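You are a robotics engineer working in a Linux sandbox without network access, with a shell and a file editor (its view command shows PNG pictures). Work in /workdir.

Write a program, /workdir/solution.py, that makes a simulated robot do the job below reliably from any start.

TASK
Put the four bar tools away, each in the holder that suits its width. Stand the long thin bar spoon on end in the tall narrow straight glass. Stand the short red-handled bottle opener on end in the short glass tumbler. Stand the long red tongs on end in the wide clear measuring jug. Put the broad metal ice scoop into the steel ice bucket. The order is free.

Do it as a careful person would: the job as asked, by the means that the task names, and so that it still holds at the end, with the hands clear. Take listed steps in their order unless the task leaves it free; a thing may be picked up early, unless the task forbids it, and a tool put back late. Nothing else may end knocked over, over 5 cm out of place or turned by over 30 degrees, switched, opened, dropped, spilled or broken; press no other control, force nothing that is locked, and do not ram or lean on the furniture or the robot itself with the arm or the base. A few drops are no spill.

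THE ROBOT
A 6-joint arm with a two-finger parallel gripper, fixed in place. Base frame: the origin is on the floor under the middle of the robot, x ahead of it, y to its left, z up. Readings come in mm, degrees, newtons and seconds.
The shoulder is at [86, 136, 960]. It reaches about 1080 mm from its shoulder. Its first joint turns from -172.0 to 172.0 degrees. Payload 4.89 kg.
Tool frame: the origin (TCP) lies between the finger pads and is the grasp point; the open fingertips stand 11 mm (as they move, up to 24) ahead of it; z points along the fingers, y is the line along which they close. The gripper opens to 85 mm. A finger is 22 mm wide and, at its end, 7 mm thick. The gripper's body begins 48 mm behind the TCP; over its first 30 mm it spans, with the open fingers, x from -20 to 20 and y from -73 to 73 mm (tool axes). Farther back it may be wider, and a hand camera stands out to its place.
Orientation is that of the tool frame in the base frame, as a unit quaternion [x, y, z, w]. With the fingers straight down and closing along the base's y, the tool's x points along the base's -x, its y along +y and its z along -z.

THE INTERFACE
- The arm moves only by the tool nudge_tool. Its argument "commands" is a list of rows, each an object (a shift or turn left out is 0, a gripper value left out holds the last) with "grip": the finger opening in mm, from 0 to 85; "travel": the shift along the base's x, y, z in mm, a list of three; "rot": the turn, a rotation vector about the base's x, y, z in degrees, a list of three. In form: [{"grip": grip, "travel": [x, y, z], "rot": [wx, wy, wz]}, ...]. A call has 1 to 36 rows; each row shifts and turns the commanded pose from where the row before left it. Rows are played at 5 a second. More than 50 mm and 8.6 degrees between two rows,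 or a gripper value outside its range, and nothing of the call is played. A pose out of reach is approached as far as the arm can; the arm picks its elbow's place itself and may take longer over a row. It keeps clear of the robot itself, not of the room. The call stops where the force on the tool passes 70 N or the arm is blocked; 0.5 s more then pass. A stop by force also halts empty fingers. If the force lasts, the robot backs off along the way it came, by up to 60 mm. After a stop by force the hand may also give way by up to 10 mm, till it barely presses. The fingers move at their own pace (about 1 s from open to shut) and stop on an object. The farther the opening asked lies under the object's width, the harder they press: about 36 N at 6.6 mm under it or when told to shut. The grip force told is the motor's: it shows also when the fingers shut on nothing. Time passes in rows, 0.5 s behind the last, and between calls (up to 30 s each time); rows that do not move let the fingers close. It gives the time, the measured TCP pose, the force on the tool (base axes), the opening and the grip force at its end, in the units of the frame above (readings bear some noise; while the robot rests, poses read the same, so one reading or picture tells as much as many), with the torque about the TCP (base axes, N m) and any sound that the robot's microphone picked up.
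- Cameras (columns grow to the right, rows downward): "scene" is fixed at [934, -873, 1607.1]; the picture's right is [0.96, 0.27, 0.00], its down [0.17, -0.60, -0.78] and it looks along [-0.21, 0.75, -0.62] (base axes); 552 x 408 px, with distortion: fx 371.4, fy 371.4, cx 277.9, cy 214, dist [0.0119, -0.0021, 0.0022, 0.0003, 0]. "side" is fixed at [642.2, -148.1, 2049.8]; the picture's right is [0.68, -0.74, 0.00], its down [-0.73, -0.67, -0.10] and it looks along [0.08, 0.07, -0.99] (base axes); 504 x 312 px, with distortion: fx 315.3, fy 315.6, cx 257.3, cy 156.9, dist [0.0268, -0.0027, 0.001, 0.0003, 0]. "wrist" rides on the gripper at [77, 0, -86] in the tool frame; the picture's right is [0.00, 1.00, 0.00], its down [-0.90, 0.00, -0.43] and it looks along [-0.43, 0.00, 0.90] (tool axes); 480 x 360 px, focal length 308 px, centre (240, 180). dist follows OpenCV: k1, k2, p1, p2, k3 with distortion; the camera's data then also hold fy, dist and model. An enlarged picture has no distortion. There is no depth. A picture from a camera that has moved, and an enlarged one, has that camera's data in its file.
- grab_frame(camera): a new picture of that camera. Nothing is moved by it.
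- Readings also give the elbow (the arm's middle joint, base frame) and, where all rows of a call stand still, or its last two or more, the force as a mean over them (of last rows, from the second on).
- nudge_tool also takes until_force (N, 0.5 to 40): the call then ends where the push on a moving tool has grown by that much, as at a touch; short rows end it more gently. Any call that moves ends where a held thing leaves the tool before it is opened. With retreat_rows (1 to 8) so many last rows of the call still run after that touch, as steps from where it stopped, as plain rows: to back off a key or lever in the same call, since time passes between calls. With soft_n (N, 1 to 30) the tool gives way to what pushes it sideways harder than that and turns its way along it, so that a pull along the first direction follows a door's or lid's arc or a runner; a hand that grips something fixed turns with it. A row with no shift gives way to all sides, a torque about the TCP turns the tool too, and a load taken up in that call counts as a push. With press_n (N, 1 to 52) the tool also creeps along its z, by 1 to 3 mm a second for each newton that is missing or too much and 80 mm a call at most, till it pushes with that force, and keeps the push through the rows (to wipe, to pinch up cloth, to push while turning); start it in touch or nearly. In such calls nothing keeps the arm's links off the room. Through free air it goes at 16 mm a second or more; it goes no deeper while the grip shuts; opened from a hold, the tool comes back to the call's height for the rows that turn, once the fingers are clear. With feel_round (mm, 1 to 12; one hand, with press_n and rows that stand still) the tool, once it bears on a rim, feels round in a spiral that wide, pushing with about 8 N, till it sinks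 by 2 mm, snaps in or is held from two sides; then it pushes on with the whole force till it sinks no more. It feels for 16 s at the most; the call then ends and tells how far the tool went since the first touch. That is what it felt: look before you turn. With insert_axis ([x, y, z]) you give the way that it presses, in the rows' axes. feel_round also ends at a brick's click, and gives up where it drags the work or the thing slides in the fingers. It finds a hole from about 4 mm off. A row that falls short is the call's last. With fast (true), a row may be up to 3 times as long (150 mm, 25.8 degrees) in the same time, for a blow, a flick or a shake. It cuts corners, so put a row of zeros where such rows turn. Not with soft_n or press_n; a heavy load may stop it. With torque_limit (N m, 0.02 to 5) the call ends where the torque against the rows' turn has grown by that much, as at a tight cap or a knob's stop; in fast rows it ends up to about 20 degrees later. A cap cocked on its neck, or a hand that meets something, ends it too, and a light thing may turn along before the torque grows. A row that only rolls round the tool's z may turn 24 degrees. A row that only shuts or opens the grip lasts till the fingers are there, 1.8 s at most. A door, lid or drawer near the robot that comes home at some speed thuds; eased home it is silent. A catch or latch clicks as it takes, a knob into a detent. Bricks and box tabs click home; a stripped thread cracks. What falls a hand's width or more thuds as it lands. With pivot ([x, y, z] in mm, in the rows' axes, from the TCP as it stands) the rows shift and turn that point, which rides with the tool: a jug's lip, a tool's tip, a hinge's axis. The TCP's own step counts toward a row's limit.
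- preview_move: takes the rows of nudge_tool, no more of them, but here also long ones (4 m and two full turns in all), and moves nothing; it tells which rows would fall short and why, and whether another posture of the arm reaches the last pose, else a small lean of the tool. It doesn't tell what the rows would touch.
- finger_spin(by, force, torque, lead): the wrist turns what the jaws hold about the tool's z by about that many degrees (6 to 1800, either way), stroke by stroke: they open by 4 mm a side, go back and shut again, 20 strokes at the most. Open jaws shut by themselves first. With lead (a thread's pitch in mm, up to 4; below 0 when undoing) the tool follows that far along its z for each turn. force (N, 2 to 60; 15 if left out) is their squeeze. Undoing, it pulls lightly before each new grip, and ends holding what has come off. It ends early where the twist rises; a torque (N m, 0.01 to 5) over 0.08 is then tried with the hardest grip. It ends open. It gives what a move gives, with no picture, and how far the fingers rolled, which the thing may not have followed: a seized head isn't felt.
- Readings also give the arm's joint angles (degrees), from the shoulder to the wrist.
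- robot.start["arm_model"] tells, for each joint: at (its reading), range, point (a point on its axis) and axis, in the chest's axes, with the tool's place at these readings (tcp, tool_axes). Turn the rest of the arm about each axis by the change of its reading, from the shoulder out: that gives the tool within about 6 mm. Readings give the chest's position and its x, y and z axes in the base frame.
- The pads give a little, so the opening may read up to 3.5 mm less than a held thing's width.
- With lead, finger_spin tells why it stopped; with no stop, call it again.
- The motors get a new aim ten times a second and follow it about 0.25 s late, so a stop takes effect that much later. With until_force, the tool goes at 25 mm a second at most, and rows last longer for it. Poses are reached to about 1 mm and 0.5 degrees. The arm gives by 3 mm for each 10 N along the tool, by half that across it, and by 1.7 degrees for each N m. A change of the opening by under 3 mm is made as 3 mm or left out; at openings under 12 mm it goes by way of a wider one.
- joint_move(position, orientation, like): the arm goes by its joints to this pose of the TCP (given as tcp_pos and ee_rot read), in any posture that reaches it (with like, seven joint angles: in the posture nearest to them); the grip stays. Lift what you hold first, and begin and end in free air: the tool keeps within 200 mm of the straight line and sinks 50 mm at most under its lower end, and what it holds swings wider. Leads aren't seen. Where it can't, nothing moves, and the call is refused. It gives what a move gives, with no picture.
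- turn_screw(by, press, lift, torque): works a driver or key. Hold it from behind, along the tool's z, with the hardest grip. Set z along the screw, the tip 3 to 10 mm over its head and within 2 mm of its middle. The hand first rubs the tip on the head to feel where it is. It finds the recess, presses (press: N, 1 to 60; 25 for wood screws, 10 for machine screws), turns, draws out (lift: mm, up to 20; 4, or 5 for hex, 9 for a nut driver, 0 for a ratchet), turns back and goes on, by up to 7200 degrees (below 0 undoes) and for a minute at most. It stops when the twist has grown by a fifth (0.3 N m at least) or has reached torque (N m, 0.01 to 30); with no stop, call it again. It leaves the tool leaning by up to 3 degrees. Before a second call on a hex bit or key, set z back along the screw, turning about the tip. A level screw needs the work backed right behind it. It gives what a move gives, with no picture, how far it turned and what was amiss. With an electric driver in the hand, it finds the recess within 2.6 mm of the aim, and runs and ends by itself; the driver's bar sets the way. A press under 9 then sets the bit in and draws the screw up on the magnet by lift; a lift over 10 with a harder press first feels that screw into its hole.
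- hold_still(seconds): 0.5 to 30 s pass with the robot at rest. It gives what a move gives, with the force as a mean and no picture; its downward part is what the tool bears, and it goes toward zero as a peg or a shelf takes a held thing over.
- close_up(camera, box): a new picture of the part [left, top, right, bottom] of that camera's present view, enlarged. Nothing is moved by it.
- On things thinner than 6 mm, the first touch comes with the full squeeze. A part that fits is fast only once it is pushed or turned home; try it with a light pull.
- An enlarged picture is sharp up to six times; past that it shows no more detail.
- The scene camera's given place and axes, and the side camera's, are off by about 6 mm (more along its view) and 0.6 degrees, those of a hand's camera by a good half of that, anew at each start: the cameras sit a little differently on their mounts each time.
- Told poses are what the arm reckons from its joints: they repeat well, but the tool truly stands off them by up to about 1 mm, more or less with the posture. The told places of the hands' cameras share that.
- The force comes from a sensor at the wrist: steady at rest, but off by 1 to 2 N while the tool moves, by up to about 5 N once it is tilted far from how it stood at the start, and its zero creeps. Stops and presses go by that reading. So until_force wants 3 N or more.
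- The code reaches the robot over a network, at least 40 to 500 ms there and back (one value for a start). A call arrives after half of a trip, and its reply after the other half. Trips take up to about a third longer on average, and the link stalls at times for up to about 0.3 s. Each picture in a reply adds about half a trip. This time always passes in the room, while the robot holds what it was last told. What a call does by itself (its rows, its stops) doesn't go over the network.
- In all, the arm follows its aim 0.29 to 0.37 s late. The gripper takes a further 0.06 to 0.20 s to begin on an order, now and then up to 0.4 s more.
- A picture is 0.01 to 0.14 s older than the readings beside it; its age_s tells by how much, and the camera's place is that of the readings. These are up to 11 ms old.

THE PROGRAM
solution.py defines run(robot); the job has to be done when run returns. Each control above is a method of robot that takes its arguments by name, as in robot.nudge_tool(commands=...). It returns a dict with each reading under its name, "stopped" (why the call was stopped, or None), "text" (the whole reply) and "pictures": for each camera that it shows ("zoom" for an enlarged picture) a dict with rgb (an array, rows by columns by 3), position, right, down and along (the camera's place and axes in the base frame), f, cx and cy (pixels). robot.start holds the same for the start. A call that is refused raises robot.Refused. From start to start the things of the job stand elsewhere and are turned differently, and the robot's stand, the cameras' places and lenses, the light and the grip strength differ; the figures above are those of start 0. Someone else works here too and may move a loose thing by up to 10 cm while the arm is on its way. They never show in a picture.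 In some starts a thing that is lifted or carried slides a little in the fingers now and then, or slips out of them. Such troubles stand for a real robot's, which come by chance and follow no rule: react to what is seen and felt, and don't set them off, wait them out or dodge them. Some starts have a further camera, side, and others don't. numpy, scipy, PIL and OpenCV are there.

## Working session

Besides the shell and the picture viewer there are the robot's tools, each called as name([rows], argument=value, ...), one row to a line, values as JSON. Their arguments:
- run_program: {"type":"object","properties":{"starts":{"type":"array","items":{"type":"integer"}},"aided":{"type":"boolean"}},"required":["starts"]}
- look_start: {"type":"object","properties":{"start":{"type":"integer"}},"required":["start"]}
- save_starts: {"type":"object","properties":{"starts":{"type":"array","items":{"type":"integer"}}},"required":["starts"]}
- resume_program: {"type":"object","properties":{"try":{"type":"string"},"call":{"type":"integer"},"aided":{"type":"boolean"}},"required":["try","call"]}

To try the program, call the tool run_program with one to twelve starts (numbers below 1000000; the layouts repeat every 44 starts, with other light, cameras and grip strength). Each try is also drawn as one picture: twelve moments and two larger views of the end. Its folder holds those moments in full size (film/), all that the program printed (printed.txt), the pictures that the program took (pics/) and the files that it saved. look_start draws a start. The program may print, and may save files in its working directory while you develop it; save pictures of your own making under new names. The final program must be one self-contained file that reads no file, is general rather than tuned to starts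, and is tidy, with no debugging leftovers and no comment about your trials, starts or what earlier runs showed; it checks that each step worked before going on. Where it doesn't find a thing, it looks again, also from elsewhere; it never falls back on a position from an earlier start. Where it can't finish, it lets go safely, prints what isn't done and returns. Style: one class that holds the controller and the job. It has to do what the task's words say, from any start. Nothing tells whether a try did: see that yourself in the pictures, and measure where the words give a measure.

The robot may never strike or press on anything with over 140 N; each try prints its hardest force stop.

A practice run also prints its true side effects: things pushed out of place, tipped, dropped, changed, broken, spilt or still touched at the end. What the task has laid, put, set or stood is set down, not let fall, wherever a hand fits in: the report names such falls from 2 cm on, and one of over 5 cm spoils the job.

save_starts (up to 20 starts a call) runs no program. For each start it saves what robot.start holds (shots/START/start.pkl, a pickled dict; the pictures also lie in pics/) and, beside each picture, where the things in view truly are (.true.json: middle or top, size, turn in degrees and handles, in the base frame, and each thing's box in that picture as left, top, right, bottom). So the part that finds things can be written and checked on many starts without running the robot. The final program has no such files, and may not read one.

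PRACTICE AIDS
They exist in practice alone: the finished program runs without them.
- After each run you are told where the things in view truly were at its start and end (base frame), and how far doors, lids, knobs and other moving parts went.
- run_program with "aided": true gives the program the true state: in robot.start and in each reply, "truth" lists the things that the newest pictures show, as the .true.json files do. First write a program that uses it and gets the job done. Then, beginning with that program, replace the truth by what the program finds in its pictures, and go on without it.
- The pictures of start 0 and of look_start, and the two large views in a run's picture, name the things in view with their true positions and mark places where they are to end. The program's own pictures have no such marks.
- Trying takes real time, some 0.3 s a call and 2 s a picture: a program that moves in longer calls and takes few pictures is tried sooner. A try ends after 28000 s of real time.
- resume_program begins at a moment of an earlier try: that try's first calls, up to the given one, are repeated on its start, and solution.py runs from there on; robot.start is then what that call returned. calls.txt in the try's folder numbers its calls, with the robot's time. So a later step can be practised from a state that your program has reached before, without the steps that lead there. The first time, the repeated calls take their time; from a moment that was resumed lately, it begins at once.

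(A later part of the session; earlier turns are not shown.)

```bash
cd /workdir/dev; cat p2_plan.py
```

```text
class Setback(Exception):
    """A step did not work out; the job looks again and retries."""


class BarTidier:
    """The controller and the job."""

    def __init__(self, robot):
        self.robot = robot
        self.reading = robot.start
        self.where = {}         # the pose of each holder and of each lying tool, as last seen
        self.left_at = {}       # for a tool that has been held, where it last left the fingers
        self.stood = set()      # the tools that left the fingers in or over their holders
        self.attempts = dict.fromkeys(TOOLS, 0)
        self.held = None        # the tool between the fingers
        self.grip = None        # the grip that it is held by
        self.in_hand = None     # its pose in the TCP's frame
        self.taken_from = None  # the pose in which it lay
        self.taken_at = None    # the pose of the TCP when it was taken
        self.opening = 85.0
        self.corrections = {}   # for each camera, from its told pose to its true one
        self.random = np.random.default_rng(0)
        self.read_arm_model(robot.start)

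    # ---------------------------------------------------------------- the arm

    def read_arm_model(self, start):
        model = start["arm_model"]
        points = np.array(model["point"]) + start["chest position"]
        across = np.array(model["axis"][1])
        flat = points - np.outer(points @ across, across)
        tcp = np.array(model["tcp"]) + start["chest position"]
        self.base = points[0]
        self.upper_arm = np.linalg.norm(flat[3] - flat[1])
        self.forearm = np.linalg.norm(flat[4] - flat[3])
        self.wrist_link = np.linalg.norm((points[6] - points[5]) @ np.array(model["axis"][5]))
        self.hand_length = (tcp - points[5]) @ np.array(model["axis"][6])
        self.offsets = (points - self.base) @ across
        self.limits = np.radians(np.delete(model["range"], 2, 0))

    @staticmethod
    def pose_in(reading):
        return rigid(Rotation.from_quat(reading["ee_rot"]).as_matrix(), reading["tcp_pos"])

    @property
    def pose(self):
        return self.pose_in(self.reading)

    def joints(self, pose):
        """Joint angles for TCP poses, and their margin to the joints' ends (below zero when out of reach)."""
        wrist = pose[..., :3, 3] - self.hand_length * pose[..., :3, 2] - self.base
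        span = np.maximum(np.hypot(wrist[..., 0], wrist[..., 1]), self.offsets[5] + 1)
        pan = np.arctan2(wrist[..., 1], wrist[..., 0]) - np.arcsin(self.offsets[5] / span)
        m = turn(2, -pan) @ pose[..., :3, :3] @ FINGERS_DOWN
        pitch = np.arctan2(m[..., 0, 2], m[..., 2, 2])
        swing = np.arcsin(np.clip(m[..., 1, 2], -1, 1))
        roll = -np.arctan2(m[..., 1, 0], m[..., 1, 1])
        out = np.sqrt(span ** 2 - self.offsets[5] ** 2) - self.wrist_link * np.cos(pitch)
        high = wrist[..., 2] + self.wrist_link * np.sin(pitch)
        a, b = self.upper_arm, self.forearm
        elbow = np.arccos(np.clip((out ** 2 + high ** 2 - a * a - b * b) / (2 * a * b), -1, 1))
        lift = np.arctan2(out, high) - np.arctan2(b * np.sin(elbow), a + b * np.cos(elbow))
        q = np.stack([pan, lift, elbow, lift + elbow - pitch, swing + np.pi / 2, roll], -1)
        low = np.maximum(self.limits[:, 0], np.radians([-100, -60, 12, -60, 20, -172]))
        top = np.minimum(self.limits[:, 1], np.radians([100, 100, 150, 245, 160, 172]))
        return q, np.minimum(q - low, top - q).min(-1)

    def arm_spheres(self, q):
        """Spheres that enclose the wrist (2), the forearm (6) and the upper arm (5)."""
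        def point(out, side, high):
            return np.stack(np.broadcast_arrays(out, side, high), -1)
        lift, bend = q[..., 1], q[..., 1] + q[..., 2]
        elbow = self.upper_arm * point(np.sin(lift), 0.0, np.cos(lift))
        wrist = elbow + self.forearm * point(np.sin(bend), 0.0, np.cos(bend))
        parts = [(wrist + [0, self.offsets[5], 0], 62), (wrist + [0, self.offsets[5] / 2, 0], 48)]
        parts += [(wrist + s * (elbow - wrist) + [0, self.offsets[3] - 10 * (s == 0), 0], 48 + 14 * s)
                  for s in np.linspace(0, 1, 6)]
        parts += [(s * elbow + [0, self.offsets[1], 0], 62) for s in np.linspace(0, 1, 5)]
        centres = carried(rigid(turn(2, q[..., 0]), self.base), np.stack([p for p, _ in parts], -2))
        radii = np.broadcast_to(np.array([[r] for _, r in parts], float), centres.shape[:-1] + (1,))
        return np.concatenate([centres, radii], -1)

    # ---------------------------------------------------------------- clearance

    def holder_gap(self, spheres, holder):
        """Least distance from spheres to a holder's wall, bail, handle and spout, and to a tool standing in it."""
        where = self.where[holder]
        out = np.linalg.norm(spheres[..., :2] - where[:2, 3], axis=-1)
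        above = spheres[..., 2] - COUNTER - holder.height
        radius = holder.radius + holder.taper * np.minimum(above, 0) / holder.height
        wall = np.hypot(out - radius, np.maximum(above, 0)) - holder.wall
        gap = np.minimum(wall, np.hypot(out - np.clip(out, holder.radius, holder.girth), np.maximum(above + 14, 0)))
        for tool in TOOLS:
            if tool.holder is holder and tool not in self.where and tool is not self.held:
                top = holder.floor + tool.length - holder.height
                cone = holder.radius + holder.overhang * np.clip(above / top, 0, 1)
                gap = np.minimum(gap, np.maximum(out - cone, above - top))
        gap = (gap - spheres[..., 3]).min(-1)
        if holder is JUG:
            gap = np.minimum(gap, sphere_gap(spheres, placed_spheres(where, JUG_HANDLE_AND_SPOUT)))
        return gap

    def things_gap(self, spheres, but=()):
        """Least distance from spheres to the holders and the lying tools."""
        gaps = [np.full(spheres.shape[:-2], 500.0)]
        for thing, where in self.where.items():
            if thing not in but:
                gaps.append(self.holder_gap(spheres, thing) if thing in HOLDERS
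                            else sphere_gap(spheres, placed_spheres(where, tool_spheres(thing, True))) + 6)
        return np.min(gaps, 0)

    def back_line(self):
        """The bar's bottles and pumps stand right behind the holders: x of the backmost holder's axis."""
        return max([850.0] + [self.where[holder][0, 3] for holder in HOLDERS if holder in self.where])

    def clearance(self, pose, opening, load=None, working_on=None):
        """Room around the arm, the hand and its load (tool, pose in the TCP's frame); negative when out of reach.

        For the tool that is being worked on, the fingers may touch it and the counter, and it may enter its holder.
        """
        q, margin = self.joints(pose)
        arm, hand = self.arm_spheres(q), placed_spheres(pose, hand_spheres(opening))
        robot = np.concatenate([hand, arm[..., :8, :]], -2)
        cargo = placed_spheres(pose @ load[1], tool_spheres(load[0])) if load else hand[..., :0, :]
        moving = np.concatenate([robot, cargo], -2)
        aloft = robot[..., 4:, :] if working_on else moving
        gaps = [(aloft[..., 2] - aloft[..., 3]).min(-1) - COUNTER,
                (arm[..., :8, 2] - arm[..., :8, 3]).min(-1) - COUNTER - 15,
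                sphere_gap(np.concatenate([hand, cargo], -2), arm[..., 3:, :]) - 10,
                self.back_line() + 60 - (moving[..., 0] + moving[..., 3]).max(-1),
                self.things_gap(robot, [working_on])]
        if working_on:
            gaps += [self.things_gap(cargo, [working_on, working_on.holder])] if load else []
        elif load:
            lever = np.linalg.norm(cargo[..., :2] - pose[..., None, :2, 3], axis=-1, keepdims=True)
            gaps.append(self.things_gap(np.concatenate([cargo, cargo - SAG * lever * np.r_[UP, 0]], -2)))
        return np.minimum(np.min(gaps, 0), np.where(margin > 0, np.inf, 500 * margin - 10))

    def strain(self, poses, room, opening):
        """A cost for TCP poses that grows with little room, joints near their ends and a hand near the bottles."""
        hand = placed_spheres(poses, hand_spheres(opening))
        beyond = (hand[..., 0] + hand[..., 3]).max(-1) - self.back_line() + 30
        cost = 200 / np.clip(room, 1, 35) + 2 / np.clip(self.joints(poses)[1], 0.02, 0.3) + np.maximum(beyond, 0) / 2
        return np.where(room > 1, cost, np.inf)

    # ---------------------------------------------------------------- planning

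    def whim(self, tool, count):
        """Random costs for so many choices; after several attempts at a tool they give the other choices a chance."""
        return self.random.uniform(0, 6 * max(self.attempts[tool] - 2, 0), count)

    @staticmethod
    def grasps(tool, grip):
        """Ways to take a tool: TCP poses in its frame with the fingertips on the counter, and a cost for each."""
        leans = np.unique(np.linspace(-grip.lean, grip.lean, 7))
        place, slant, lean, flip = combinations(grip.places, grip.slants, leans, (0, np.pi))
        cost = grip.cost + 0.15 * np.abs(place - place[0]) + 0.2 * np.abs(slant - slant[0]) + np.abs(lean)
        slant, lean = np.radians(slant), np.radians(lean)
        rotation = turn(0, lean) @ turn(1, slant) @ FINGERS_DOWN @ turn(2, flip)
        height = fingertip_depth(rotation, np.mean(grip.held)) - tool.axis
        return rigid(rotation, np.c_[place + 0.7 * height * np.tan(slant), -height * np.tan(lean), height]), cost

    @staticmethod
    def approach(grasp, distance):
        """The pose from which a grasp is entered: backed off upward and along the fingers, but to neither side."""
        up = UP - grasp[..., :3, 1] * grasp[..., 2:3, 1]
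        return shifted(grasp, distance * (0.75 * up - 0.3 * grasp[..., :3, 2]))

    @staticmethod
    def withdrawn(pose, tool, in_hand, distance):
        """The pose to which the hand draws back from a tool that it has stood: sideways off it, and upward."""
        away = in_hand[2, 0] * in_hand[:3, 0] - UP
        way = pose[..., :3, :3] @ away / np.linalg.norm(away) + tool.rise * UP
        return shifted(pose, distance * way / np.hypot(1, tool.rise))

    def stands(self, tool):
        """Poses of a tool that hovers over its holder and that leans in it, and a cost for each pair."""
        holder = tool.holder
        share, toward, roll = combinations((0.5, 1.0, 1.6), np.radians(np.arange(0, 360, 30)),
                                           np.radians(np.arange(0, 360, 15)))
        lean = np.radians(holder.lean)
        rotation = turn(2, toward) @ turn(1, share * lean - np.pi / 2) @ turn(0, roll)
        set_back = (holder.height - holder.floor) * np.maximum(np.tan(share * lean) - np.tan(lean), 0)
        foot = self.where[holder][:3, 3]
        tip = foot + holder.floor * UP - set_back[:, None] * np.c_[np.cos(toward), np.sin(toward), 0 * toward]
        cost = 5 * np.abs(np.sin(roll)) + 2 * (1 + np.cos(toward)) + 6 * np.abs(share - 1)
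        return rigid(rotation, foot + (holder.height + HOVER) * UP), rigid(rotation, tip), cost

    def plan_stand(self, tool, grip, in_hand, like=None):
        """The best TCP poses for hovering and for letting go with the tool held like this, and their cost."""
        hovers, finals, cost = self.stands(tool)
        hovers, finals = hovers @ np.linalg.inv(in_hand), finals @ np.linalg.inv(in_hand)
        keep = np.minimum(self.joints(hovers)[1], self.joints(finals)[1]) > 0
        if not keep.any():
            return None, None, np.inf
        hovers, finals, cost = hovers[keep], finals[keep], cost[keep]
        going_in = hovers, (hovers + finals) / 2, shifted(finals, -3 * UP)
        going_off = [self.withdrawn(finals, tool, in_hand, share * RETREAT) for share in (0.25, 0.6, 1)]
        room = np.min([self.clearance(poses, grip.opening, (tool, in_hand), tool) for poses in going_in]
                      + [self.clearance(poses, grip.opening, None, tool) for poses in going_off], 0)
        cost = cost + np.maximum(self.strain(hovers, room, grip.opening), self.strain(finals, room, grip.opening))
        sight = hovers[:, :3, 3] - self.robot.start["pictures"]["scene"]["position"]
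        side_on = np.abs((hovers[:, :3, 1] * sight).sum(-1)) / np.linalg.norm(sight, axis=-1)
        cost = cost + 3 * hovers[:, 2, 2] + 3 + 25 * np.maximum(0.4 - side_on, 0)
        if like is None:
            best = np.argmin(cost + 3 * self.whim(tool, len(cost)))
        else:
            best = np.argmin(cost + 20 * np.linalg.norm(hovers[:, :3, :3] - like[:3, :3], axis=(1, 2)))
        return hovers[best], finals[best], cost[best]

    def plan_halt(self, hover):
        """A TCP pose short of this one, where the held tool stays off the bottles even if it has swung forward."""
        load = self.held, self.in_hand
        short = max((hover @ self.in_hand)[0, 3] + 140 - self.back_line(), 0)
        share, aside, up = combinations((1.0, 0.7, 0.4, 0.0), (0, -60, 60), (0, 50, 100))
        poses = shifted(hover, np.c_[-share * short, aside, up])
        cost = self.strain(poses, self.clearance(poses, self.opening, load), self.opening)
        return poses[np.argmin(cost + (np.abs(aside) + up) / 10 - share * short / 4)]

    def grasp_strain(self, tool, grip, hands):
        """The strain of going into these TCP poses on the counter, and of rising from them."""
        way = [self.approach(hands, distance) for distance in (0, 40, APPROACH)] + [shifted(hands, LIFT * UP)]
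        return self.strain(hands, self.clearance(np.array(way), grip.opening, None, tool).min(0), grip.opening)

    def plan_grasp(self, tool, where):
        """The best grip and TCP pose for taking a tool that lies there, and the cost of that and of standing it."""
        best = None, None, np.inf
        for grip in tool.grips:
            grasps, cost = self.grasps(tool, grip)
            hands = levelled(tool, where) @ grasps
            sunk = COUNTER + fingertip_depth(hands, np.mean(grip.held)) - hands[:, 2, 3]
            hands = shifted(hands, np.outer(np.maximum(sunk, 0), UP))
            cost = cost + self.whim(tool, len(cost)) + self.grasp_strain(tool, grip, hands)
            for k in np.argsort(cost)[:48]:
                if cost[k] + 18 < best[2]:
                    total = cost[k] + min(self.plan_stand(tool, grip, np.linalg.inv(hands[k]) @ where)[2], 100)
                    if total < best[2]:
                        best = grip, hands[k], total
        return best

    def plan_parking(self):
        """A TCP pose that lays the held tool on a free spot among the things, and the cost of going on from there."""
        tool, usual = self.held, self.held.grips[0]
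        spots = np.array([middle(thing, where)[:2] for thing, where in [*self.where.items(), (tool, self.taken_from)]])
        x, y = (self.random.dirichlet(np.r_[np.full(len(spots) - 1, 0.25), 1.5], 600) @ spots).T
        flat = posed(tool, resting(tool, x, y, self.random.uniform(-np.pi, np.pi, len(x))))
        wheres = flat @ np.linalg.inv(levelled(tool, self.taken_from)) @ self.taken_from
        hands = wheres @ np.linalg.inv(self.in_hand)
        room = self.things_gap(placed_spheres(wheres, tool_spheres(tool, True)))
        cost = np.where(room > 20, self.grasp_strain(tool, self.grip, hands) + 300 / np.clip(room, 20, 60), np.inf)
        onward = np.min([self.grasp_strain(tool, usual, flat @ grasp) for grasp in self.grasps(tool, usual)[0][:2]], 0)
        best = np.argsort(cost + np.minimum(onward, 100))[:4]
        onward = [self.plan_grasp(tool, wheres[k])[2] if np.isfinite(cost[k]) else np.inf for k in best]
        k = best[np.argmin(cost[best] + np.minimum(onward, 500))]
        return (hands[k] if np.isfinite(cost[k]) else None), min(onward)

    def plan_look(self, holder):
        """A TCP pose from which the hand camera looks into a holder: steeply where its wall hides what is in it."""
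        mount = np.linalg.inv(self.pose_in(self.robot.start)) @ View(self.robot.start["pictures"]["wrist"]).told
        side, tilt, roll, distance = combinations(np.radians(np.arange(0, 360, 30)), np.radians((3, 12, 22, 35)),
                                                  np.radians(np.arange(0, 360, 30)), (320, 400))
        rotation = turn(2, side) @ turn(1, tilt) @ turn(2, roll) @ FINGERS_DOWN
        target = self.where[holder][:3, 3] + 0.7 * holder.height * UP
        poses = rigid(rotation, target - distance[:, None] * rotation[:, :, 2]) @ np.linalg.inv(mount)
        cost = self.strain(poses, self.clearance(poses, self.opening) - 15, self.opening) + distance / 20
        cost += (90 if holder is BUCKET else -30) * tilt + self.random.uniform(0, 8, len(poses))
        cost += 5 * np.abs(self.joints(poses)[0] - self.joints(self.pose)[0]).sum(1)
        if np.isinf(cost.min()):
            raise Setback(f"there is no room to look into the {holder.name}")
        return poses[cost.argmin()]

    def next_tool(self, tools):
        """The tool to put away next: the first one, unless another order is clearly easier."""
        def cost(tool):
            return min(self.plan_grasp(tool, self.where[tool])[2], 500)

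        totals = []
        for tool in tools:
            own, lying = cost(tool), self.where.pop(tool)
            others = sum(cost(other) for other in tools if other is not tool)
            totals.append(own * (2 if own == 500 else 1) + others + 6 * len(totals))
            self.where[tool] = lying
        return tools[np.argmin(totals)]

    def coordinates(self, pose):
        """A pose as position, tilt vector and heading; straight lines in these keep the last joint in its range."""
        z = pose[:3, 2]
        tilt = np.array([z[1], -z[0], 0.0]) / np.sinc(np.arccos(np.clip(-z[2], -1, 1)) / np.pi)
        level = Rotation.from_rotvec(-tilt).as_matrix() @ pose[:3, :3] @ FINGERS_DOWN
        q = self.joints(pose)[0]
        heading = q[0] - q[5] + wrapped(np.arctan2(level[1, 0], level[0, 0]) - q[0] + q[5])
        return np.r_[pose[:3, 3], tilt[:2], heading]

    @staticmethod
    def poses_at(c):
        tilts = np.concatenate([c[..., 3:5], 0 * c[..., 5:]], -1).reshape(-1, 3)
        tilt = Rotation.from_rotvec(tilts).as_matrix().reshape(c.shape[:-1] + (3, 3))
        return rigid(tilt @ turn(2, c[..., 5]) @ FINGERS_DOWN, c[..., :3])

    def drop_risk(self, poses):
        """How badly a fall of the held tool would end at these TCP poses: high up, near an edge or over a holder."""
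        centre = middle(self.held, poses @ self.in_hand)
        spots = np.array([where[:2, 3] for where in self.where.values()])
        outside = np.maximum(520 - centre[..., 0], 0) + np.maximum(centre[..., 1] - spots[:, 1].max() + 60, 0)
        level = 1 - np.abs((poses @ self.in_hand)[..., 2, 0])
        body = carried(poses @ self.in_hand, tool_spheres(self.held)[::2, :3])[..., :2]
        over = sum(np.clip(holder.girth + 70 - np.linalg.norm(body - where[:2, 3], axis=-1).min(-1), 0, 70)
                   for holder, where in self.where.items() if holder in HOLDERS and holder is not self.held.holder)
        return (centre[..., 2] - COUNTER) / 200 * (1 + 2 * level) + outside / 50 + over / 20

    def route(self, goal):
        """Poses along a clear way to the goal, a row apart; the way is a curve bent by a random search."""
        start, end = self.coordinates(self.pose), self.coordinates(goal)
        load = (self.held, self.in_hand) if self.held else None
        ends = self.clearance(np.array([self.pose, goal]), self.opening, load) - 3

        def curves(bends, count):
            s = np.linspace(0, 1, count)[:, None]
            weights = np.c_[4 * s * (1 - s) ** 3, 6 * s ** 2 * (1 - s) ** 2, 4 * s ** 3 * (1 - s)]
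            c = start + s * (end - start) + weights @ bends
            d = np.diff(c, axis=-2, prepend=c[..., :1, :])
            return c, np.maximum(np.linalg.norm(d[..., :3], axis=-1) / 40, np.linalg.norm(d[..., 3:], axis=-1) / 0.125)

        def rate(bends, count):
            c, steps = curves(bends, count)
            done, poses = np.cumsum(steps, -1), self.poses_at(c)
            wanted = np.minimum(ends[0] + 8 * done, ends[1] + 8 * (done[..., -1:] - done))
            room = self.clearance(poses, self.opening, load)
            whirl = np.abs(np.diff(self.joints(poses)[0], axis=-2)).max(-1) / (steps[..., 1:] + 0.01)
            fault = np.maximum(np.minimum(wanted, 12) - room, 0).mean(-1) + np.maximum(whirl.max(-1) - 0.3, 0)
            cost = done[..., -1] + 2 * np.maximum(np.minimum(wanted, 45) - room, 0).max(-1).clip(0, 60)
            risk = (self.drop_risk(poses) * steps).sum(-1) if load else 0
            return cost + risk + 100 * fault + 50 * (fault > 0), fault

        size = min(curves(np.zeros((3, 6)), 2)[1].sum() / 10, 1.0)
        for rise in (100, 250, 400):
            mean = np.tile([-0.2 * rise, 0, rise, 0, 0, 0], (3, 1)) * size
            spread = np.tile([rise, rise, rise, 0.4, 0.4, 0.3 * abs(end - start)[5] + 0.1], (3, 1)) * size
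            best = np.array([0 * mean, mean])
            for _ in range(6):
                bends = np.concatenate([best, mean + spread * self.random.normal(size=(50, 3, 6))])
                best = bends[np.argsort(rate(bends, 30)[0])[:8]]
                mean, spread = best.mean(0), 0.4 * spread + 0.6 * best.std(0)
            cost, fault = rate(best, 100)
            if fault[cost.argmin()] < 0.03:
                c, steps = curves(best[cost.argmin()], 200)
                done = np.cumsum(steps)
                pace = np.ones(int(done[-1]) + 3)
                pace[[0, 1, -2, -1]] = 0.35, 0.7, 0.7, 0.35
                marks = np.cumsum(pace) / pace.sum() * done[-1]
                return self.poses_at(np.stack([np.interp(marks, done, column) for column in c.T], 1))
        raise Setback("no clear way for the arm")
```

```bash
cd /workdir/dev; cat p3_move.py p3b_look.py p4_job.py p9_tail.py; cat x_swing.py
```

```text
    # ---------------------------------------------------------------- moving

    def nudge(self, rows, **options):
        """Plays rows; returns why they stopped early, or None. A tool that leaves the fingers is a setback."""
        self.reading = self.robot.nudge_tool(commands=rows, **options)
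        if self.held and self.reading["grip_width"] < self.grip.held[0]:
            raise Setback(f"the {self.part_with().name} slipped out of the fingers")
        return self.reading["stopped"]

    def part_with(self):
        """Notes that the held tool leaves the fingers here, and returns it."""
        tool, self.held = self.held, None
        pose = self.pose @ self.in_hand
        self.left_at[tool] = middle(tool, pose)[:2]
        if self.tip_in_holder(tool, pose):
            self.stood.add(tool)
        return tool

    def tip_in_holder(self, tool, pose):
        """Whether a tool at that pose has its tip in or over its holder."""
        return np.linalg.norm(pose[:2, 3] - self.where[tool.holder][:2, 3]) < tool.holder.radius

    def follow(self, poses, **options):
        """Goes through poses that lie a row apart; returns why the arm stopped early, or None."""
        for first in range(0, len(poses), 36):
            way = np.concatenate([[self.pose], poses[first:first + 36]])
            turns = Rotation.from_matrix(way[1:, :3, :3] @ np.swapaxes(way[:-1, :3, :3], 1, 2))
            rows = [{"travel": shift.tolist(), "rot": rot.tolist()}
                    for shift, rot in zip(np.diff(way[:, :3, 3], axis=0), turns.as_rotvec(degrees=True))]
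            stopped = self.nudge(rows, **options)
            if stopped:
                return stopped
        return None

    def slide(self, goal, step=25.0, **options):
        """Goes straight to a nearby pose."""
        start, end = self.coordinates(self.pose), self.coordinates(goal)
        count = int(max(np.linalg.norm((end - start)[:3]) / step, np.linalg.norm((end - start)[3:]) / 0.1)) + 1
        return self.follow(self.poses_at(np.linspace(start, end, count + 1)[1:]), **options)

    def travel(self, goal):
        stopped = self.follow(self.route(goal))
        if stopped or np.linalg.norm(self.pose[:3, 3] - goal[:3, 3]) > 6:
            raise Setback(f"the arm did not arrive ({stopped})")

    def set_opening(self, opening):
        self.nudge([{"grip": float(opening)}, {}, {}])
        self.opening = opening

    # ---------------------------------------------------------------- looking

    def look(self, camera, around=None):
        """A new view, enlarged to show these spheres if any are given. What the robot itself hides is left out."""
        correction = self.corrections.get(camera, np.eye(4))
        if around is None:
            picture = self.robot.grab_frame(camera=camera)["pictures"][camera]
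        else:
            box = View(self.robot.start["pictures"][camera], correction).box(around)
            picture = self.robot.close_up(camera=camera, box=box)["pictures"]["zoom"]
        hand = placed_spheres(self.pose, hand_spheres(self.reading["grip_width"]))
        own = hand[:12] if camera == "wrist" else np.r_[hand, self.arm_spheres(self.joints(self.pose)[0])]
        return View(picture, correction).without(own)

    def fixed_cameras(self):
        return [camera for camera in ("scene", "side") if camera in self.robot.start["pictures"]]

    def without_tools(self, views, but=None):
        """The views without the tools that are known to lie there."""
        spheres = [placed_spheres(where, tool_spheres(thing, True)) for thing, where in self.where.items()
                   if thing in TOOLS and thing is not but]
        return [view.without(np.concatenate(spheres)) for view in views] if spheres else views

    def without_rim(self, views, holder):
        return [view.without(placed_spheres(self.where[holder], rim_spheres(holder)), 400) for view in views]

    def sweep(self):
        """Views of the whole counter by camera; the hand camera's are from somewhat other places each time."""
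        self.set_opening(85.0)
        views = {"wrist": []}
        stray = self.random.uniform(-6, 6)
        x, y = combinations((350, 1080), (-750, 520))
        for reach, height, tilt, bearings in SURVEY:
            for bearing in np.radians(np.add(bearings, stray)):
                self.travel(rigid(turn(2, bearing) @ turn(1, -np.radians(tilt)) @ FINGERS_DOWN,
                                  np.r_[self.base[:2], height] + turn(2, bearing) @ (reach, 0, 0)))
                views["wrist"].append(self.look("wrist"))
                for camera in self.fixed_cameras():
                    if camera not in views:
                        views[camera] = [self.look(camera, np.c_[x, y, 0 * x + COUNTER + 50, 0 * x + 50])]
        return views

    def calibrate(self, views):
        """Finds how each camera truly sits, from the things on the counter."""
        hand_views = views["wrist"]
        found = {thing: find(thing, hand_views, *AREA) for thing in HOLDERS + TOOLS}
        where = {thing: pose for thing, (pose, seen) in found.items() if seen > thing.sure}
        if len(where) < 4:
            raise Setback("too few things are seen on the counter")
        for _ in range(2):
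            self.corrections["wrist"] = fit_camera(hand_views, where, 3.0, True)
            where = {thing: settle(thing, hand_views, place_of(thing, pose))[0] for thing, pose in where.items()}
        for camera in self.fixed_cameras():
            self.corrections[camera] = fit_camera(views[camera], where, 6.0, False)

    def find_holder(self, holder, views):
        pose, seen = find_again(holder, views, self.where[holder], 6) if holder in self.where else (None, 0)
        if seen < holder.sure:
            pose, seen = find(holder, views, *AREA)
        if seen > holder.sure:
            self.where[holder] = turned_to_handle(views, pose) if holder is JUG else pose

    def is_standing(self, tool, views):
        """Whether the tool is seen in its holder: in these views if the holder is clear, or else in a closer look."""
        def seen_in(some):
            foot = self.where[tool.holder][:3, 3]
            return find_leaning(tool, self.without_rim(some, tool.holder), foot)[1] > tool.sure_stood

        if tool.holder not in self.where:
            return False
        if tool.holder is not BUCKET and seen_in(views):
            return True
        self.travel(self.plan_look(tool.holder))
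        return seen_in([self.look("wrist")])

    def find_lying(self, tool, views):
        """A tool's pose on the counter and its match. Near where it left the fingers, it may have tumbled."""
        views = self.without_tools(views)
        low, high = AREA[0], (self.back_line() + 20, AREA[1][1])
        flat = find(tool, views, low, high)
        if tool in self.left_at:
            low, high = self.left_at[tool] - 280, np.minimum(self.left_at[tool] + 280, high)
        elif flat[1] > tool.sure:
            return flat
        pose, seen = find_tumbled(tool, views, low, high)
        return (pose, seen - 0.03) if seen > flat[1] + 0.06 else flat

    def find_tool(self, tool, views):
        """Notes where a tool lies, if it does; True if it is seen in its holder instead."""
        expected = tool in self.stood
        if expected and self.is_standing(tool, views):
            return True
        pose, seen = self.find_lying(tool, views)
        if seen < tool.sure + 0.08 * expected:
            return not expected and self.is_standing(tool, views)
        if tool.holder in self.where and self.tip_in_holder(tool, pose):
            return True
        self.where[tool] = pose
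        return False

    def survey(self):
        """Looks over the whole counter and notes where things are; returns the tools that stand in their holders."""
        views = self.sweep()
        if not self.corrections:
            self.calibrate(views)
        for holder in HOLDERS:
            self.find_holder(holder, views["wrist"])
        self.where = {holder: self.where[holder] for holder in HOLDERS if holder in self.where}
        return [tool for tool in (TONGS, SCOOP, OPENER, SPOON) if self.find_tool(tool, views["wrist"])]

    def confirm(self, tool, error):
        """Looks from close by at a tool that is known to about that many mm; it is a setback if it is not there."""
        was = self.where[tool]
        views = [self.look("wrist"), self.look("scene", np.r_[middle(tool, was), tool.length / 2 + 110][None])]
        self.where[tool], seen = find_again(tool, self.without_tools(views, tool), was, error)
        if seen < 0.08 or apart(tool, was, self.where[tool]) > error + 10:
            raise Setback(f"the {tool.name} is not where it was seen")

    def watch_held_tool(self):
        """Notes whether the held tool's holder has been moved; returns the tool's pose in the TCP's frame, as seen."""
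        tool, holder = self.held, self.held.holder
        body = placed_spheres(self.pose @ self.in_hand, tool_spheres(tool)) + (0, 0, 0, 30)
        around = np.r_[body, [np.r_[middle(holder, self.where[holder]), holder.radius + 125]]]
        views = [self.look(camera, around) for camera in self.fixed_cameras()]
        pose, seen = find_again(holder, views, self.where[holder], 6)
        if seen > holder.sure and apart(holder, pose, self.where[holder]) > 10:
            self.where[holder] = turned_to_handle(views, pose) if holder is JUG else pose
        views = self.without_rim(views[:1], holder) + [self.look("wrist")]
        pose, seen = find_held(tool, views, self.pose, self.in_hand)
        return np.linalg.inv(self.pose) @ pose if seen > 0.13 else self.in_hand

    # ---------------------------------------------------------------- the job

    def land(self, tool, grip, grasp):
        """Lowers the open fingers round a tool until they feel the counter, then gives them room to close."""
        growth = fingertip_depth(grasp, np.mean(grip.held)) - fingertip_depth(grasp, grip.opening)
        touch = shifted(grasp, -growth * UP)
        if not self.slide(self.approach(touch, 10), 5.0, until_force=5.0):
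            self.slide(shifted(touch, -8 * UP), 1.0, until_force=4.0)
        if self.pose[2, 3] - touch[2, 3] > 3:
            raise Setback(f"the fingers met something over the {tool.name}")
        if tool is not SPOON:
            self.slide(shifted(self.pose, (growth + (0 if grip.lean else 3)) * UP))

    def pick(self, tool):
        planned = levelled(tool, self.where[tool])
        grip, grasp, _ = self.plan_grasp(tool, self.where[tool])
        if grasp is None:
            raise Setback(f"there is no room to take the {tool.name}")
        self.set_opening(grip.opening)
        self.travel(self.approach(grasp, APPROACH))
        self.confirm(tool, 10)
        self.land(tool, grip, levelled(tool, self.where[tool]) @ np.linalg.inv(planned) @ grasp)
        self.confirm(tool, 5)
        self.set_opening(0.0)
        self.opening = self.reading["grip_width"]
        if not grip.held[0] <= self.opening <= grip.held[1]:
            self.set_opening(grip.opening)
            raise Setback(f"the fingers missed the {tool.name}")
        self.held, self.grip, self.taken_from, self.taken_at = tool, grip, self.where.pop(tool), self.pose
        self.in_hand = gripped(np.linalg.inv(self.pose) @ self.taken_from)
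        self.stood.discard(tool)
        self.slide(shifted(self.pose, LIFT * UP), 10.0)

    def lay_down(self, hand):
        """Lays the held tool on the counter with the TCP at about this pose."""
        self.travel(shifted(hand, LIFT * UP))
        self.slide(shifted(hand, -15 * UP), 2.0, until_force=3.0)
        spreading = fingertip_depth(hand, self.grip.opening) - fingertip_depth(hand, self.opening)
        self.slide(shifted(self.pose, (max(spreading, 0) + 1) * UP))
        self.where[self.part_with()] = hand @ self.in_hand
        self.set_opening(self.grip.opening)
        self.slide(self.approach(self.pose, APPROACH), 10.0)

    def line_up(self):
        """Brings the held tool's tip over the middle of its holder, by sight; returns the TCP's pose for letting go."""
        hover, final, cost = self.plan_stand(self.held, self.grip, self.in_hand)
        for look, tolerance in enumerate((6, 6, 12, 16, 16)):
            if cost == np.inf:
                break
            self.travel(hover if look else self.plan_halt(hover))
            self.in_hand = self.watch_held_tool()
            hover, final, cost = self.plan_stand(self.held, self.grip, self.in_hand, hover)
            if cost < np.inf and apart(self.held, self.pose @ self.in_hand, hover @ self.in_hand) < tolerance:
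                self.slide(hover, 10.0)
                return final
        raise Setback(f"the {self.held.name} cannot be lined up with the {self.held.holder.name}")

    def lower(self, final):
        """Lowers the held tool until it feels its holder's floor; True if it does, and is not seen outside."""
        stopped = (self.slide(shifted(final, 14 * UP), 5.0, until_force=4.0)
                   or self.slide(shifted(final, -20 * UP), 1.5, until_force=3.0))
        if not stopped or self.pose[2, 3] - final[2, 3] > 20:
            return False
        return self.held.holder is BUCKET or self.tip_in_holder(self.held, self.pose @ self.watch_held_tool())

    def stand(self):
        tool = self.held
        for _ in range(3):
            final = self.line_up()
            hover = self.pose
            if self.lower(final):
                self.let_go()
                around = np.r_[middle(tool.holder, self.where[tool.holder]) + 50 * UP, tool.length / 2 + 70][None]
                if not self.is_standing(tool, [self.look("wrist"), self.look("scene", around)]):
                    raise Setback(f"the {tool.name} is not seen in the {tool.holder.name}")
                return
            self.slide(hover, 10.0)
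        raise Setback(f"the {tool.name} does not go into the {tool.holder.name}")

    def let_go(self):
        """Leaves the held tool in its holder."""
        tool = self.part_with()
        self.set_opening(self.grip.opening)
        self.slide(self.withdrawn(self.pose, tool, self.in_hand, RETREAT), 10.0)

    def put_away(self, tool):
        """Takes a tool and stands it; where the grasp at hand does not suit that, the tool is first laid afresh."""
        for regrasps_left in (2, 1, 0):
            self.pick(tool)
            cost = self.plan_stand(tool, self.grip, self.in_hand)[2]
            parking, onward = self.plan_parking() if regrasps_left and cost > 45 else (None, np.inf)
            if parking is None or onward + 10 >= cost:
                return self.stand()
            self.lay_down(parking)

    def get_clear(self):
        """Lays down what is held, and takes the hand up from the counter."""
        if self.held:
            parking, _ = self.plan_parking()
            self.lay_down(self.taken_at if parking is None else parking)
        if self.pose[2, 3] < COUNTER + APPROACH:
            self.slide(self.approach(self.pose, COUNTER + APPROACH - self.pose[2, 3]), 10.0)

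    def abandon(self):
        """Lowers the held tool straight down until it rests on something, and leaves it there."""
        with suppress(Setback, self.robot.Refused):
            self.slide(shifted(self.pose, (COUNTER - self.pose[2, 3]) * UP), 5.0, until_force=3.0)
            self.let_go()

    def run(self):
        done, fruitless = [], 0
        for rounds_left in range(19, -1, -1):
            try:
                self.get_clear()
                done = self.survey()
                ready = [tool for tool in TOOLS if tool in self.where and tool.holder in self.where]
                fruitless += not ready
                if len(done) == len(TOOLS) or fruitless == 3 or not rounds_left:
                    break
                while ready:
                    tool = self.next_tool([tool for tool in ready if self.attempts[tool] < 4] or ready)
                    self.attempts[tool] += 1
                    self.put_away(tool)
                    ready.remove(tool)
            except (Setback, self.robot.Refused) as setback:
                print(f"Setback: {setback}.")
        if self.held:
            self.abandon()
        for tool in TOOLS:
            if tool not in done:
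                print(f"Not done: the {tool.name} is not seen in the {tool.holder.name}.")


def run(robot):
    BarTidier(robot).run()

class Swinger(Logged):
    flip=0
    def grasps(self,tool,grip):
        g,c=BarTidier.grasps(tool,grip)
        return g,c+300*((g[:,0,0]<0)==bool(self.flip))
    def run(self):
        self.survey(); done=set()
        for k in range(5):
            self.flip=1 if 0 in done else 0
            if len(done)==2: return
            try:
                self.pick(SCOOP)
                first=self.in_hand; now=first
                hover,final,cost=self.plan_stand(self.held,self.grip,self.in_hand)
                if cost==np.inf: done.add(self.flip); raise Setback('no stand')
                spot=np.r_[np.clip(middle(SCOOP,self.taken_from)[:2],(560,0),(620,300)),COUNTER+30]
                self.travel(self.plan_halt(hover)); self.watch_held_tool()
                for a in np.radians((14,14,14)):
                    upright=hover@first; upright[:3,3]=spot
                    self.in_hand=now; P=upright@np.linalg.inv(now)
                    self.travel(P); self.slide(shifted(P,-60*UP),3.,until_force=14.)
                    s=np.sign(first[0,0])*-1
                    self.slide(self.pose@rigid(turn(1,s*a),np.zeros(3)))
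                    now=rigid(turn(1,-s*a),np.zeros(3))@now; self.in_hand=now
                    self.slide(shifted(self.pose,40*UP),10.)
                    self.in_hand=first; H=self.plan_halt(hover); self.in_hand=now; self.travel(H)
                    self.in_hand=first; self.watch_held_tool()
                done.add(self.flip)
                self.travel(shifted(self.taken_at,180*UP)); self.slide(shifted(self.taken_at,50*UP),8.)
                self.lay_down(self.taken_at); self.survey()
            except Setback as e:
                print('Setback',e)
                try: self.get_clear(); self.survey()
                except Setback as e: print('Setback',e); return
                if SCOOP not in self.where: return
def run(robot):
    Swinger(robot).run()
```

```bash
cd /workdir/dev; cat p5_log.py; cat logfile.py; cat s_out.py; ls ../runs | tr '\n' ' ' | head -c 3000; echo; grep -n -i "spoon" ../runs/025_start210/log.txt | head -40
```

```text
import pickle,time,resource
EMPTY=0
NAME={t.name:t for t in TOOLS+HOLDERS}
def _wrap(f):
    def g(*a,**k):
        r=f(*a,**k); _scores.append(f"{f.__name__}({a[0].name[-5:]}) {r[1]:.2f}"); return r
    return g
_scores=[]
find,find_again,find_tumbled,find_leaning,find_held=map(_wrap,(find,find_again,find_tumbled,find_leaning,find_held))
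class Spy:
    def __init__(s,robot,owner): s.r=robot; s.o=owner; s.start=robot.start; s.Refused=robot.Refused
    def _seen(s,r):
        for t in r.get('truth') or []: s.o.see(t)
        return r
    def nudge_tool(s,**k): return s._seen(s.r.nudge_tool(**k))
    def _pic(s,r,cam,key):
        p=r['pictures'][key]; s.o.shots.append(dict(p,rgb=cv2.imencode('.png',p['rgb'])[1],camera=cam,pose=s.o.pose,opening=s.o.reading['grip_width'])); return s._seen(r)
    def grab_frame(s,camera): return s._pic(s.r.grab_frame(camera=camera),camera,camera)
    def close_up(s,camera,box): return s._pic(s.r.close_up(camera=camera,box=box),camera,'zoom')
class Logged(BarTidier):
    def __init__(self,robot):
        self.shots=[]; self.last={t['name']:t for t in robot.start.get('truth') or []}; self.data=open('data.pkl','wb')
        BarTidier.__init__(self,Spy(robot,self))
    def see(self,t):
        n=t['name']
        if n in self.last and not (self.held and self.held.name==n) and n in NAME:
            d=np.array(t['centre'])-self.last[n]['centre']
            if np.linalg.norm(d)>2.5: print(f"  MOVED {n} {d} to {t['centre']} yaw {self.last[n].get('yaw')}->{t.get('yaw')} tilt {t.get('tilt')}")
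        self.last[n]=t
    def fixed_cameras(self):
        return BarTidier.fixed_cameras(self)[:1 if NO_SIDE else 2]
    def nudge(self, rows, **options):
        try: return BarTidier.nudge(self, rows, **options)
        finally:
            r=self.reading; print(f"  {r['t']:.1f} {len(rows)}r {options.get('until_force','')} p{np.round(r['tcp_pos'])} F{r['contact_force']} g{r['grip_width']} {(r['stopped'] or '')[:40]}")
    def keep(self,tag,tool,before,note=''):
        print(f"# {self.reading['t']:.0f} {tag} {tool and tool.name[-5:]} {note} | {' '.join(_scores)}"); _scores.clear()
        pickle.dump(dict(tag=tag,tool=tool and tool.name,shots=self.shots,truth=dict(self.last),in_hand=self.in_hand,corrections=self.corrections,
            held=self.held and self.held.name,before={k.name:v for k,v in before.items()},where={k.name:v for k,v in self.where.items()},t=self.reading['t']),self.data); self.data.flush(); self.shots=[]
    def err(self,t):
        if t.name not in self.last or t not in self.where: return '-'
        p=place_of(t,self.where[t]); odd=f"[z{p[2]-COUNTER:.0f} p{np.degrees(p[4]):.0f} r{np.degrees(p[5]):.0f} tilt{self.last[t.name].get('tilt')}]" if abs(p[4])>1e-3 else ''
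        return f"{apart(t,self.where[t],true_pose(t,self.last[t.name])):.0f}"+odd
    def survey(self):
        before=dict(self.where); done=[]
        try: done=BarTidier.survey(self)
        finally: self.keep('survey',None,before,' '.join(t.name[-5:]+':'+('in' if t in done else self.err(t)) for t in HOLDERS+TOOLS)+f' mem{resource.getrusage(resource.RUSAGE_SELF).ru_maxrss//1024} cpu{time.process_time():.0f}')
        if not before and EMPTY:
            for t in TOOLS:
                self.travel(self.plan_look(t.holder)); find_leaning(t,self.without_rim([self.look('wrist')],t.holder),self.where[t.holder][:3,3]); self.keep('empty',t,self.where)
        return done
    def confirm(self,tool,tolerance):
        before=dict(self.where)
        try: BarTidier.confirm(self,tool,tolerance)
        finally: self.keep('pre' if tolerance==10 else 'landed',tool,before,f"shift {apart(tool,before[tool],self.where[tool]):.0f} err {self.err(tool)}")
    def pick(self,tool):
        BarTidier.pick(self,tool); G=np.linalg.inv(self.in_hand)
        print('==',tool.name,'u',G[0,3].round(),'a',np.degrees(np.arcsin(-G[0,2])).round(),'U' if G[0,0]<0 else 'L','lean',np.degrees(np.arcsin(self.pose[2,1])).round(),'family',tool.grips.index(self.grip),'w',self.opening)
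    def watch_held_tool(self):
        before=dict(self.where); h=self.held.holder; r=BarTidier.watch_held_tool(self); e=''
        if self.held.name in self.last:
            T=self.last[self.held.name]; c=carried(np.linalg.inv(self.pose@r),np.array([T['centre'],T['handles'][0]])); e=f"true c {c[0].round()} h {c[1].round()}"
        self.keep('held',self.held,before,f"tip shift {(r-self.in_hand)[:3,3].round()} holder {apart(h,before[h],self.where[h]):.0f} {e}"); return r
    def is_standing(self,tool,views):
        r=BarTidier.is_standing(self,tool,views)
        if len(views)<5: self.keep('after',tool,self.where,f'{r}')
        return r

def run(robot):
    Logged(robot).run()
_log=open('log.txt','w')
import builtins
def print(*a): builtins.print(*a,file=_log,flush=True)
from lab import *
part=int(sys.argv[1])
for d in [r for r in RUNS if r[:3]>='011' and r[:3] not in('019','020','021')][part::2]:
    line=d; n=0
    for e in evs(d):
        if e['tag']=='survey' or e['tag']=='after' and e['tool']=='bar spoon':
            T=e['truth']['bar spoon']; G=e['where'].get('tall glass')
            if G is None: continue
            up=T['centre'][2]>960
            if not up and n: continue
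            if up and line.count('|')>4: continue
            n+=1
            V=views(e,('wrist',))[:15] if e['tag']=='survey' else views(e)[:2]
            V=[v.without(placed_spheres(G,rim_spheres(GLASS)),400) for v in V]
            a=find_leaning(SPOON,V,G[:3,3]); b=find_spoon_outside(V,G[:3,3])
            err=lambda P: np.linalg.norm(middle(SPOON,P)-T['centre'])
            line+=f" | {e['tag'][0] if up else 'empty'} {a[1]:.2f}"+(f"/{err(a[0]):.0f}" if up else '')+f" {b[1]:.2f}"+(f"/{err(b[0]):.0f}" if up and b[1]>a[1] else '')+('!!' if up and b[1]>a[1] else '')
    print(line,flush=True)
004_start0 005_start0 006_start0 007_start1 007_start11 007_start12 007_start13 007_start2 007_start3 007_start4 007_start6 007_start7 007_start9 008_start10 008_start23 009_start1 009_start11 009_start12 009_start13 009_start15 009_start18 009_start2 009_start3 009_start4 009_start6 009_start7 009_start9 011_start12 012_start0 012_start14 012_start16 012_start17 012_start19 012_start20 012_start21 012_start22 012_start25 012_start5 012_start7 012_start8 013_start0 013_start17 013_start21 013_start22 013_start25 013_start5 014_start22 014_start23 014_start24 014_start26 014_start27 014_start28 014_start29 014_start30 015_start31 015_start32 015_start34 015_start36 016_start133 016_start134 016_start135 016_start136 016_start138 016_start141 016_start142 016_start156 017_start143 017_start145 017_start147 017_start150 017_start162 017_start165 017_start167 017_start182 018_start165 018_start23 018_start37 018_start38 018_start39 018_start40 018_start41 018_start42 019_start1 019_start13 019_start35 019_start9 020_start35 020_start9 021_start1 021_start31 021_start35 021_start9 022_start169 022_start170 022_start171 022_start172 022_start173 022_start174 022_start175 022_start209 023_start176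 023_start181 023_start183 023_start184 023_start188 023_start190 023_start192 023_start193 023_start195 023_start196 023_start197 023_start198 024_start199 024_start200 024_start201 024_start202 024_start203 024_start204 024_start205 024_start207 024_start208 024_start210 024_start211 024_start212 025_start210 
17:# 51 survey None glass:4 mbler:3 g jug:2 ucket:3 pener:2 scoop:5 tongs:5 spoon:1 mem304 cpu24 | find(glass) 0.44 find(mbler) 0.45 find(g jug) 0.47 find(ucket) 0.34 find(pener) 0.60 find(scoop) 0.41 find(tongs) 0.64 find(spoon) 0.43 find(glass) 0.45 find(mbler) 0.48 find(g jug) 0.50 find(ucket) 0.35 find(tongs) 0.66 find(scoop) 0.41 find(pener) 0.62 find(spoon) 0.44
88:# 277 pre spoon shift 3 err 3 | find_again(spoon) 0.32
89:  MOVED bar spoon [49.  9.  0.] to [671.0, -334.0, 854.0] yaw 74.0->66.0 tilt 0
92:# 288 landed spoon shift 66 err 2 | find_again(spoon) 0.39
93:Setback: the bar spoon is not where it was seen.
112:# 358 survey None glass:3 mbler:3 g jug:2 ucket:3 pener:in scoop:in tongs:in spoon:5 mem304 cpu58 | find_again(glass) 0.45 find_again(mbler) 0.35 find_again(g jug) 0.41 find_again(ucket) 0.33 find_leaning(tongs) 0.48 find_leaning(scoop) 0.43 find_leaning(pener) 0.57 find(spoon) 0.42
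115:# 370 pre spoon shift 3 err 3 | find_again(spoon) 0.33
118:# 380 landed spoon shift 1 err 2 | find_again(spoon) 0.35
121:== bar spoon u 225.0 a 0.0 U lean -0.0 family 0 w 4.0
123:# 392 held spoon tip shift [-5.  0.  2.] holder 0 true c [142.  -2.   1.] h [185.  -2.  -0.] | find_again(glass) 0.55 find_held(spoon) 0.30
125:# 397 held spoon tip shift [-2.  0. 17.] holder 0 true c [140.  -1.   8.] h [183.  -2.   3.] | find_again(glass) 0.52 find_held(spoon) 0.30
127:# 401 held spoon tip shift [-6.  0. 17.] holder 0 true c [137.  -1.  16.] h [180.  -1.   8.] | find_again(glass) 0.52 find_held(spoon) 0.32
129:# 405 held spoon tip shift [-4.  0. 14.] holder 0 true c [137.  -1.  23.] h [179.  -2.  13.] | find_again(glass) 0.50 find_held(spoon) 0.30
133:# 419 held spoon tip shift [-1.  0.  5.] holder 0 true c [136.  -2.  25.] h [178.  -2.  14.] | find_again(glass) 0.50 find_held(spoon) 0.35
136:# 426 after spoon True | find_leaning(spoon) 0.27
154:# 494 survey None glass:3 mbler:4 g jug:3 ucket:4 pener:in scoop:in tongs:in spoon:in mem304 cpu71 | find_again(glass) 0.39 find_again(mbler) 0.37 find_again(g jug) 0.39 find_again(ucket) 0.33 find_leaning(tongs) 0.48 find_leaning(scoop) 0.44 find_leaning(pener) 0.56 find_leaning(spoon) 0.24
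```

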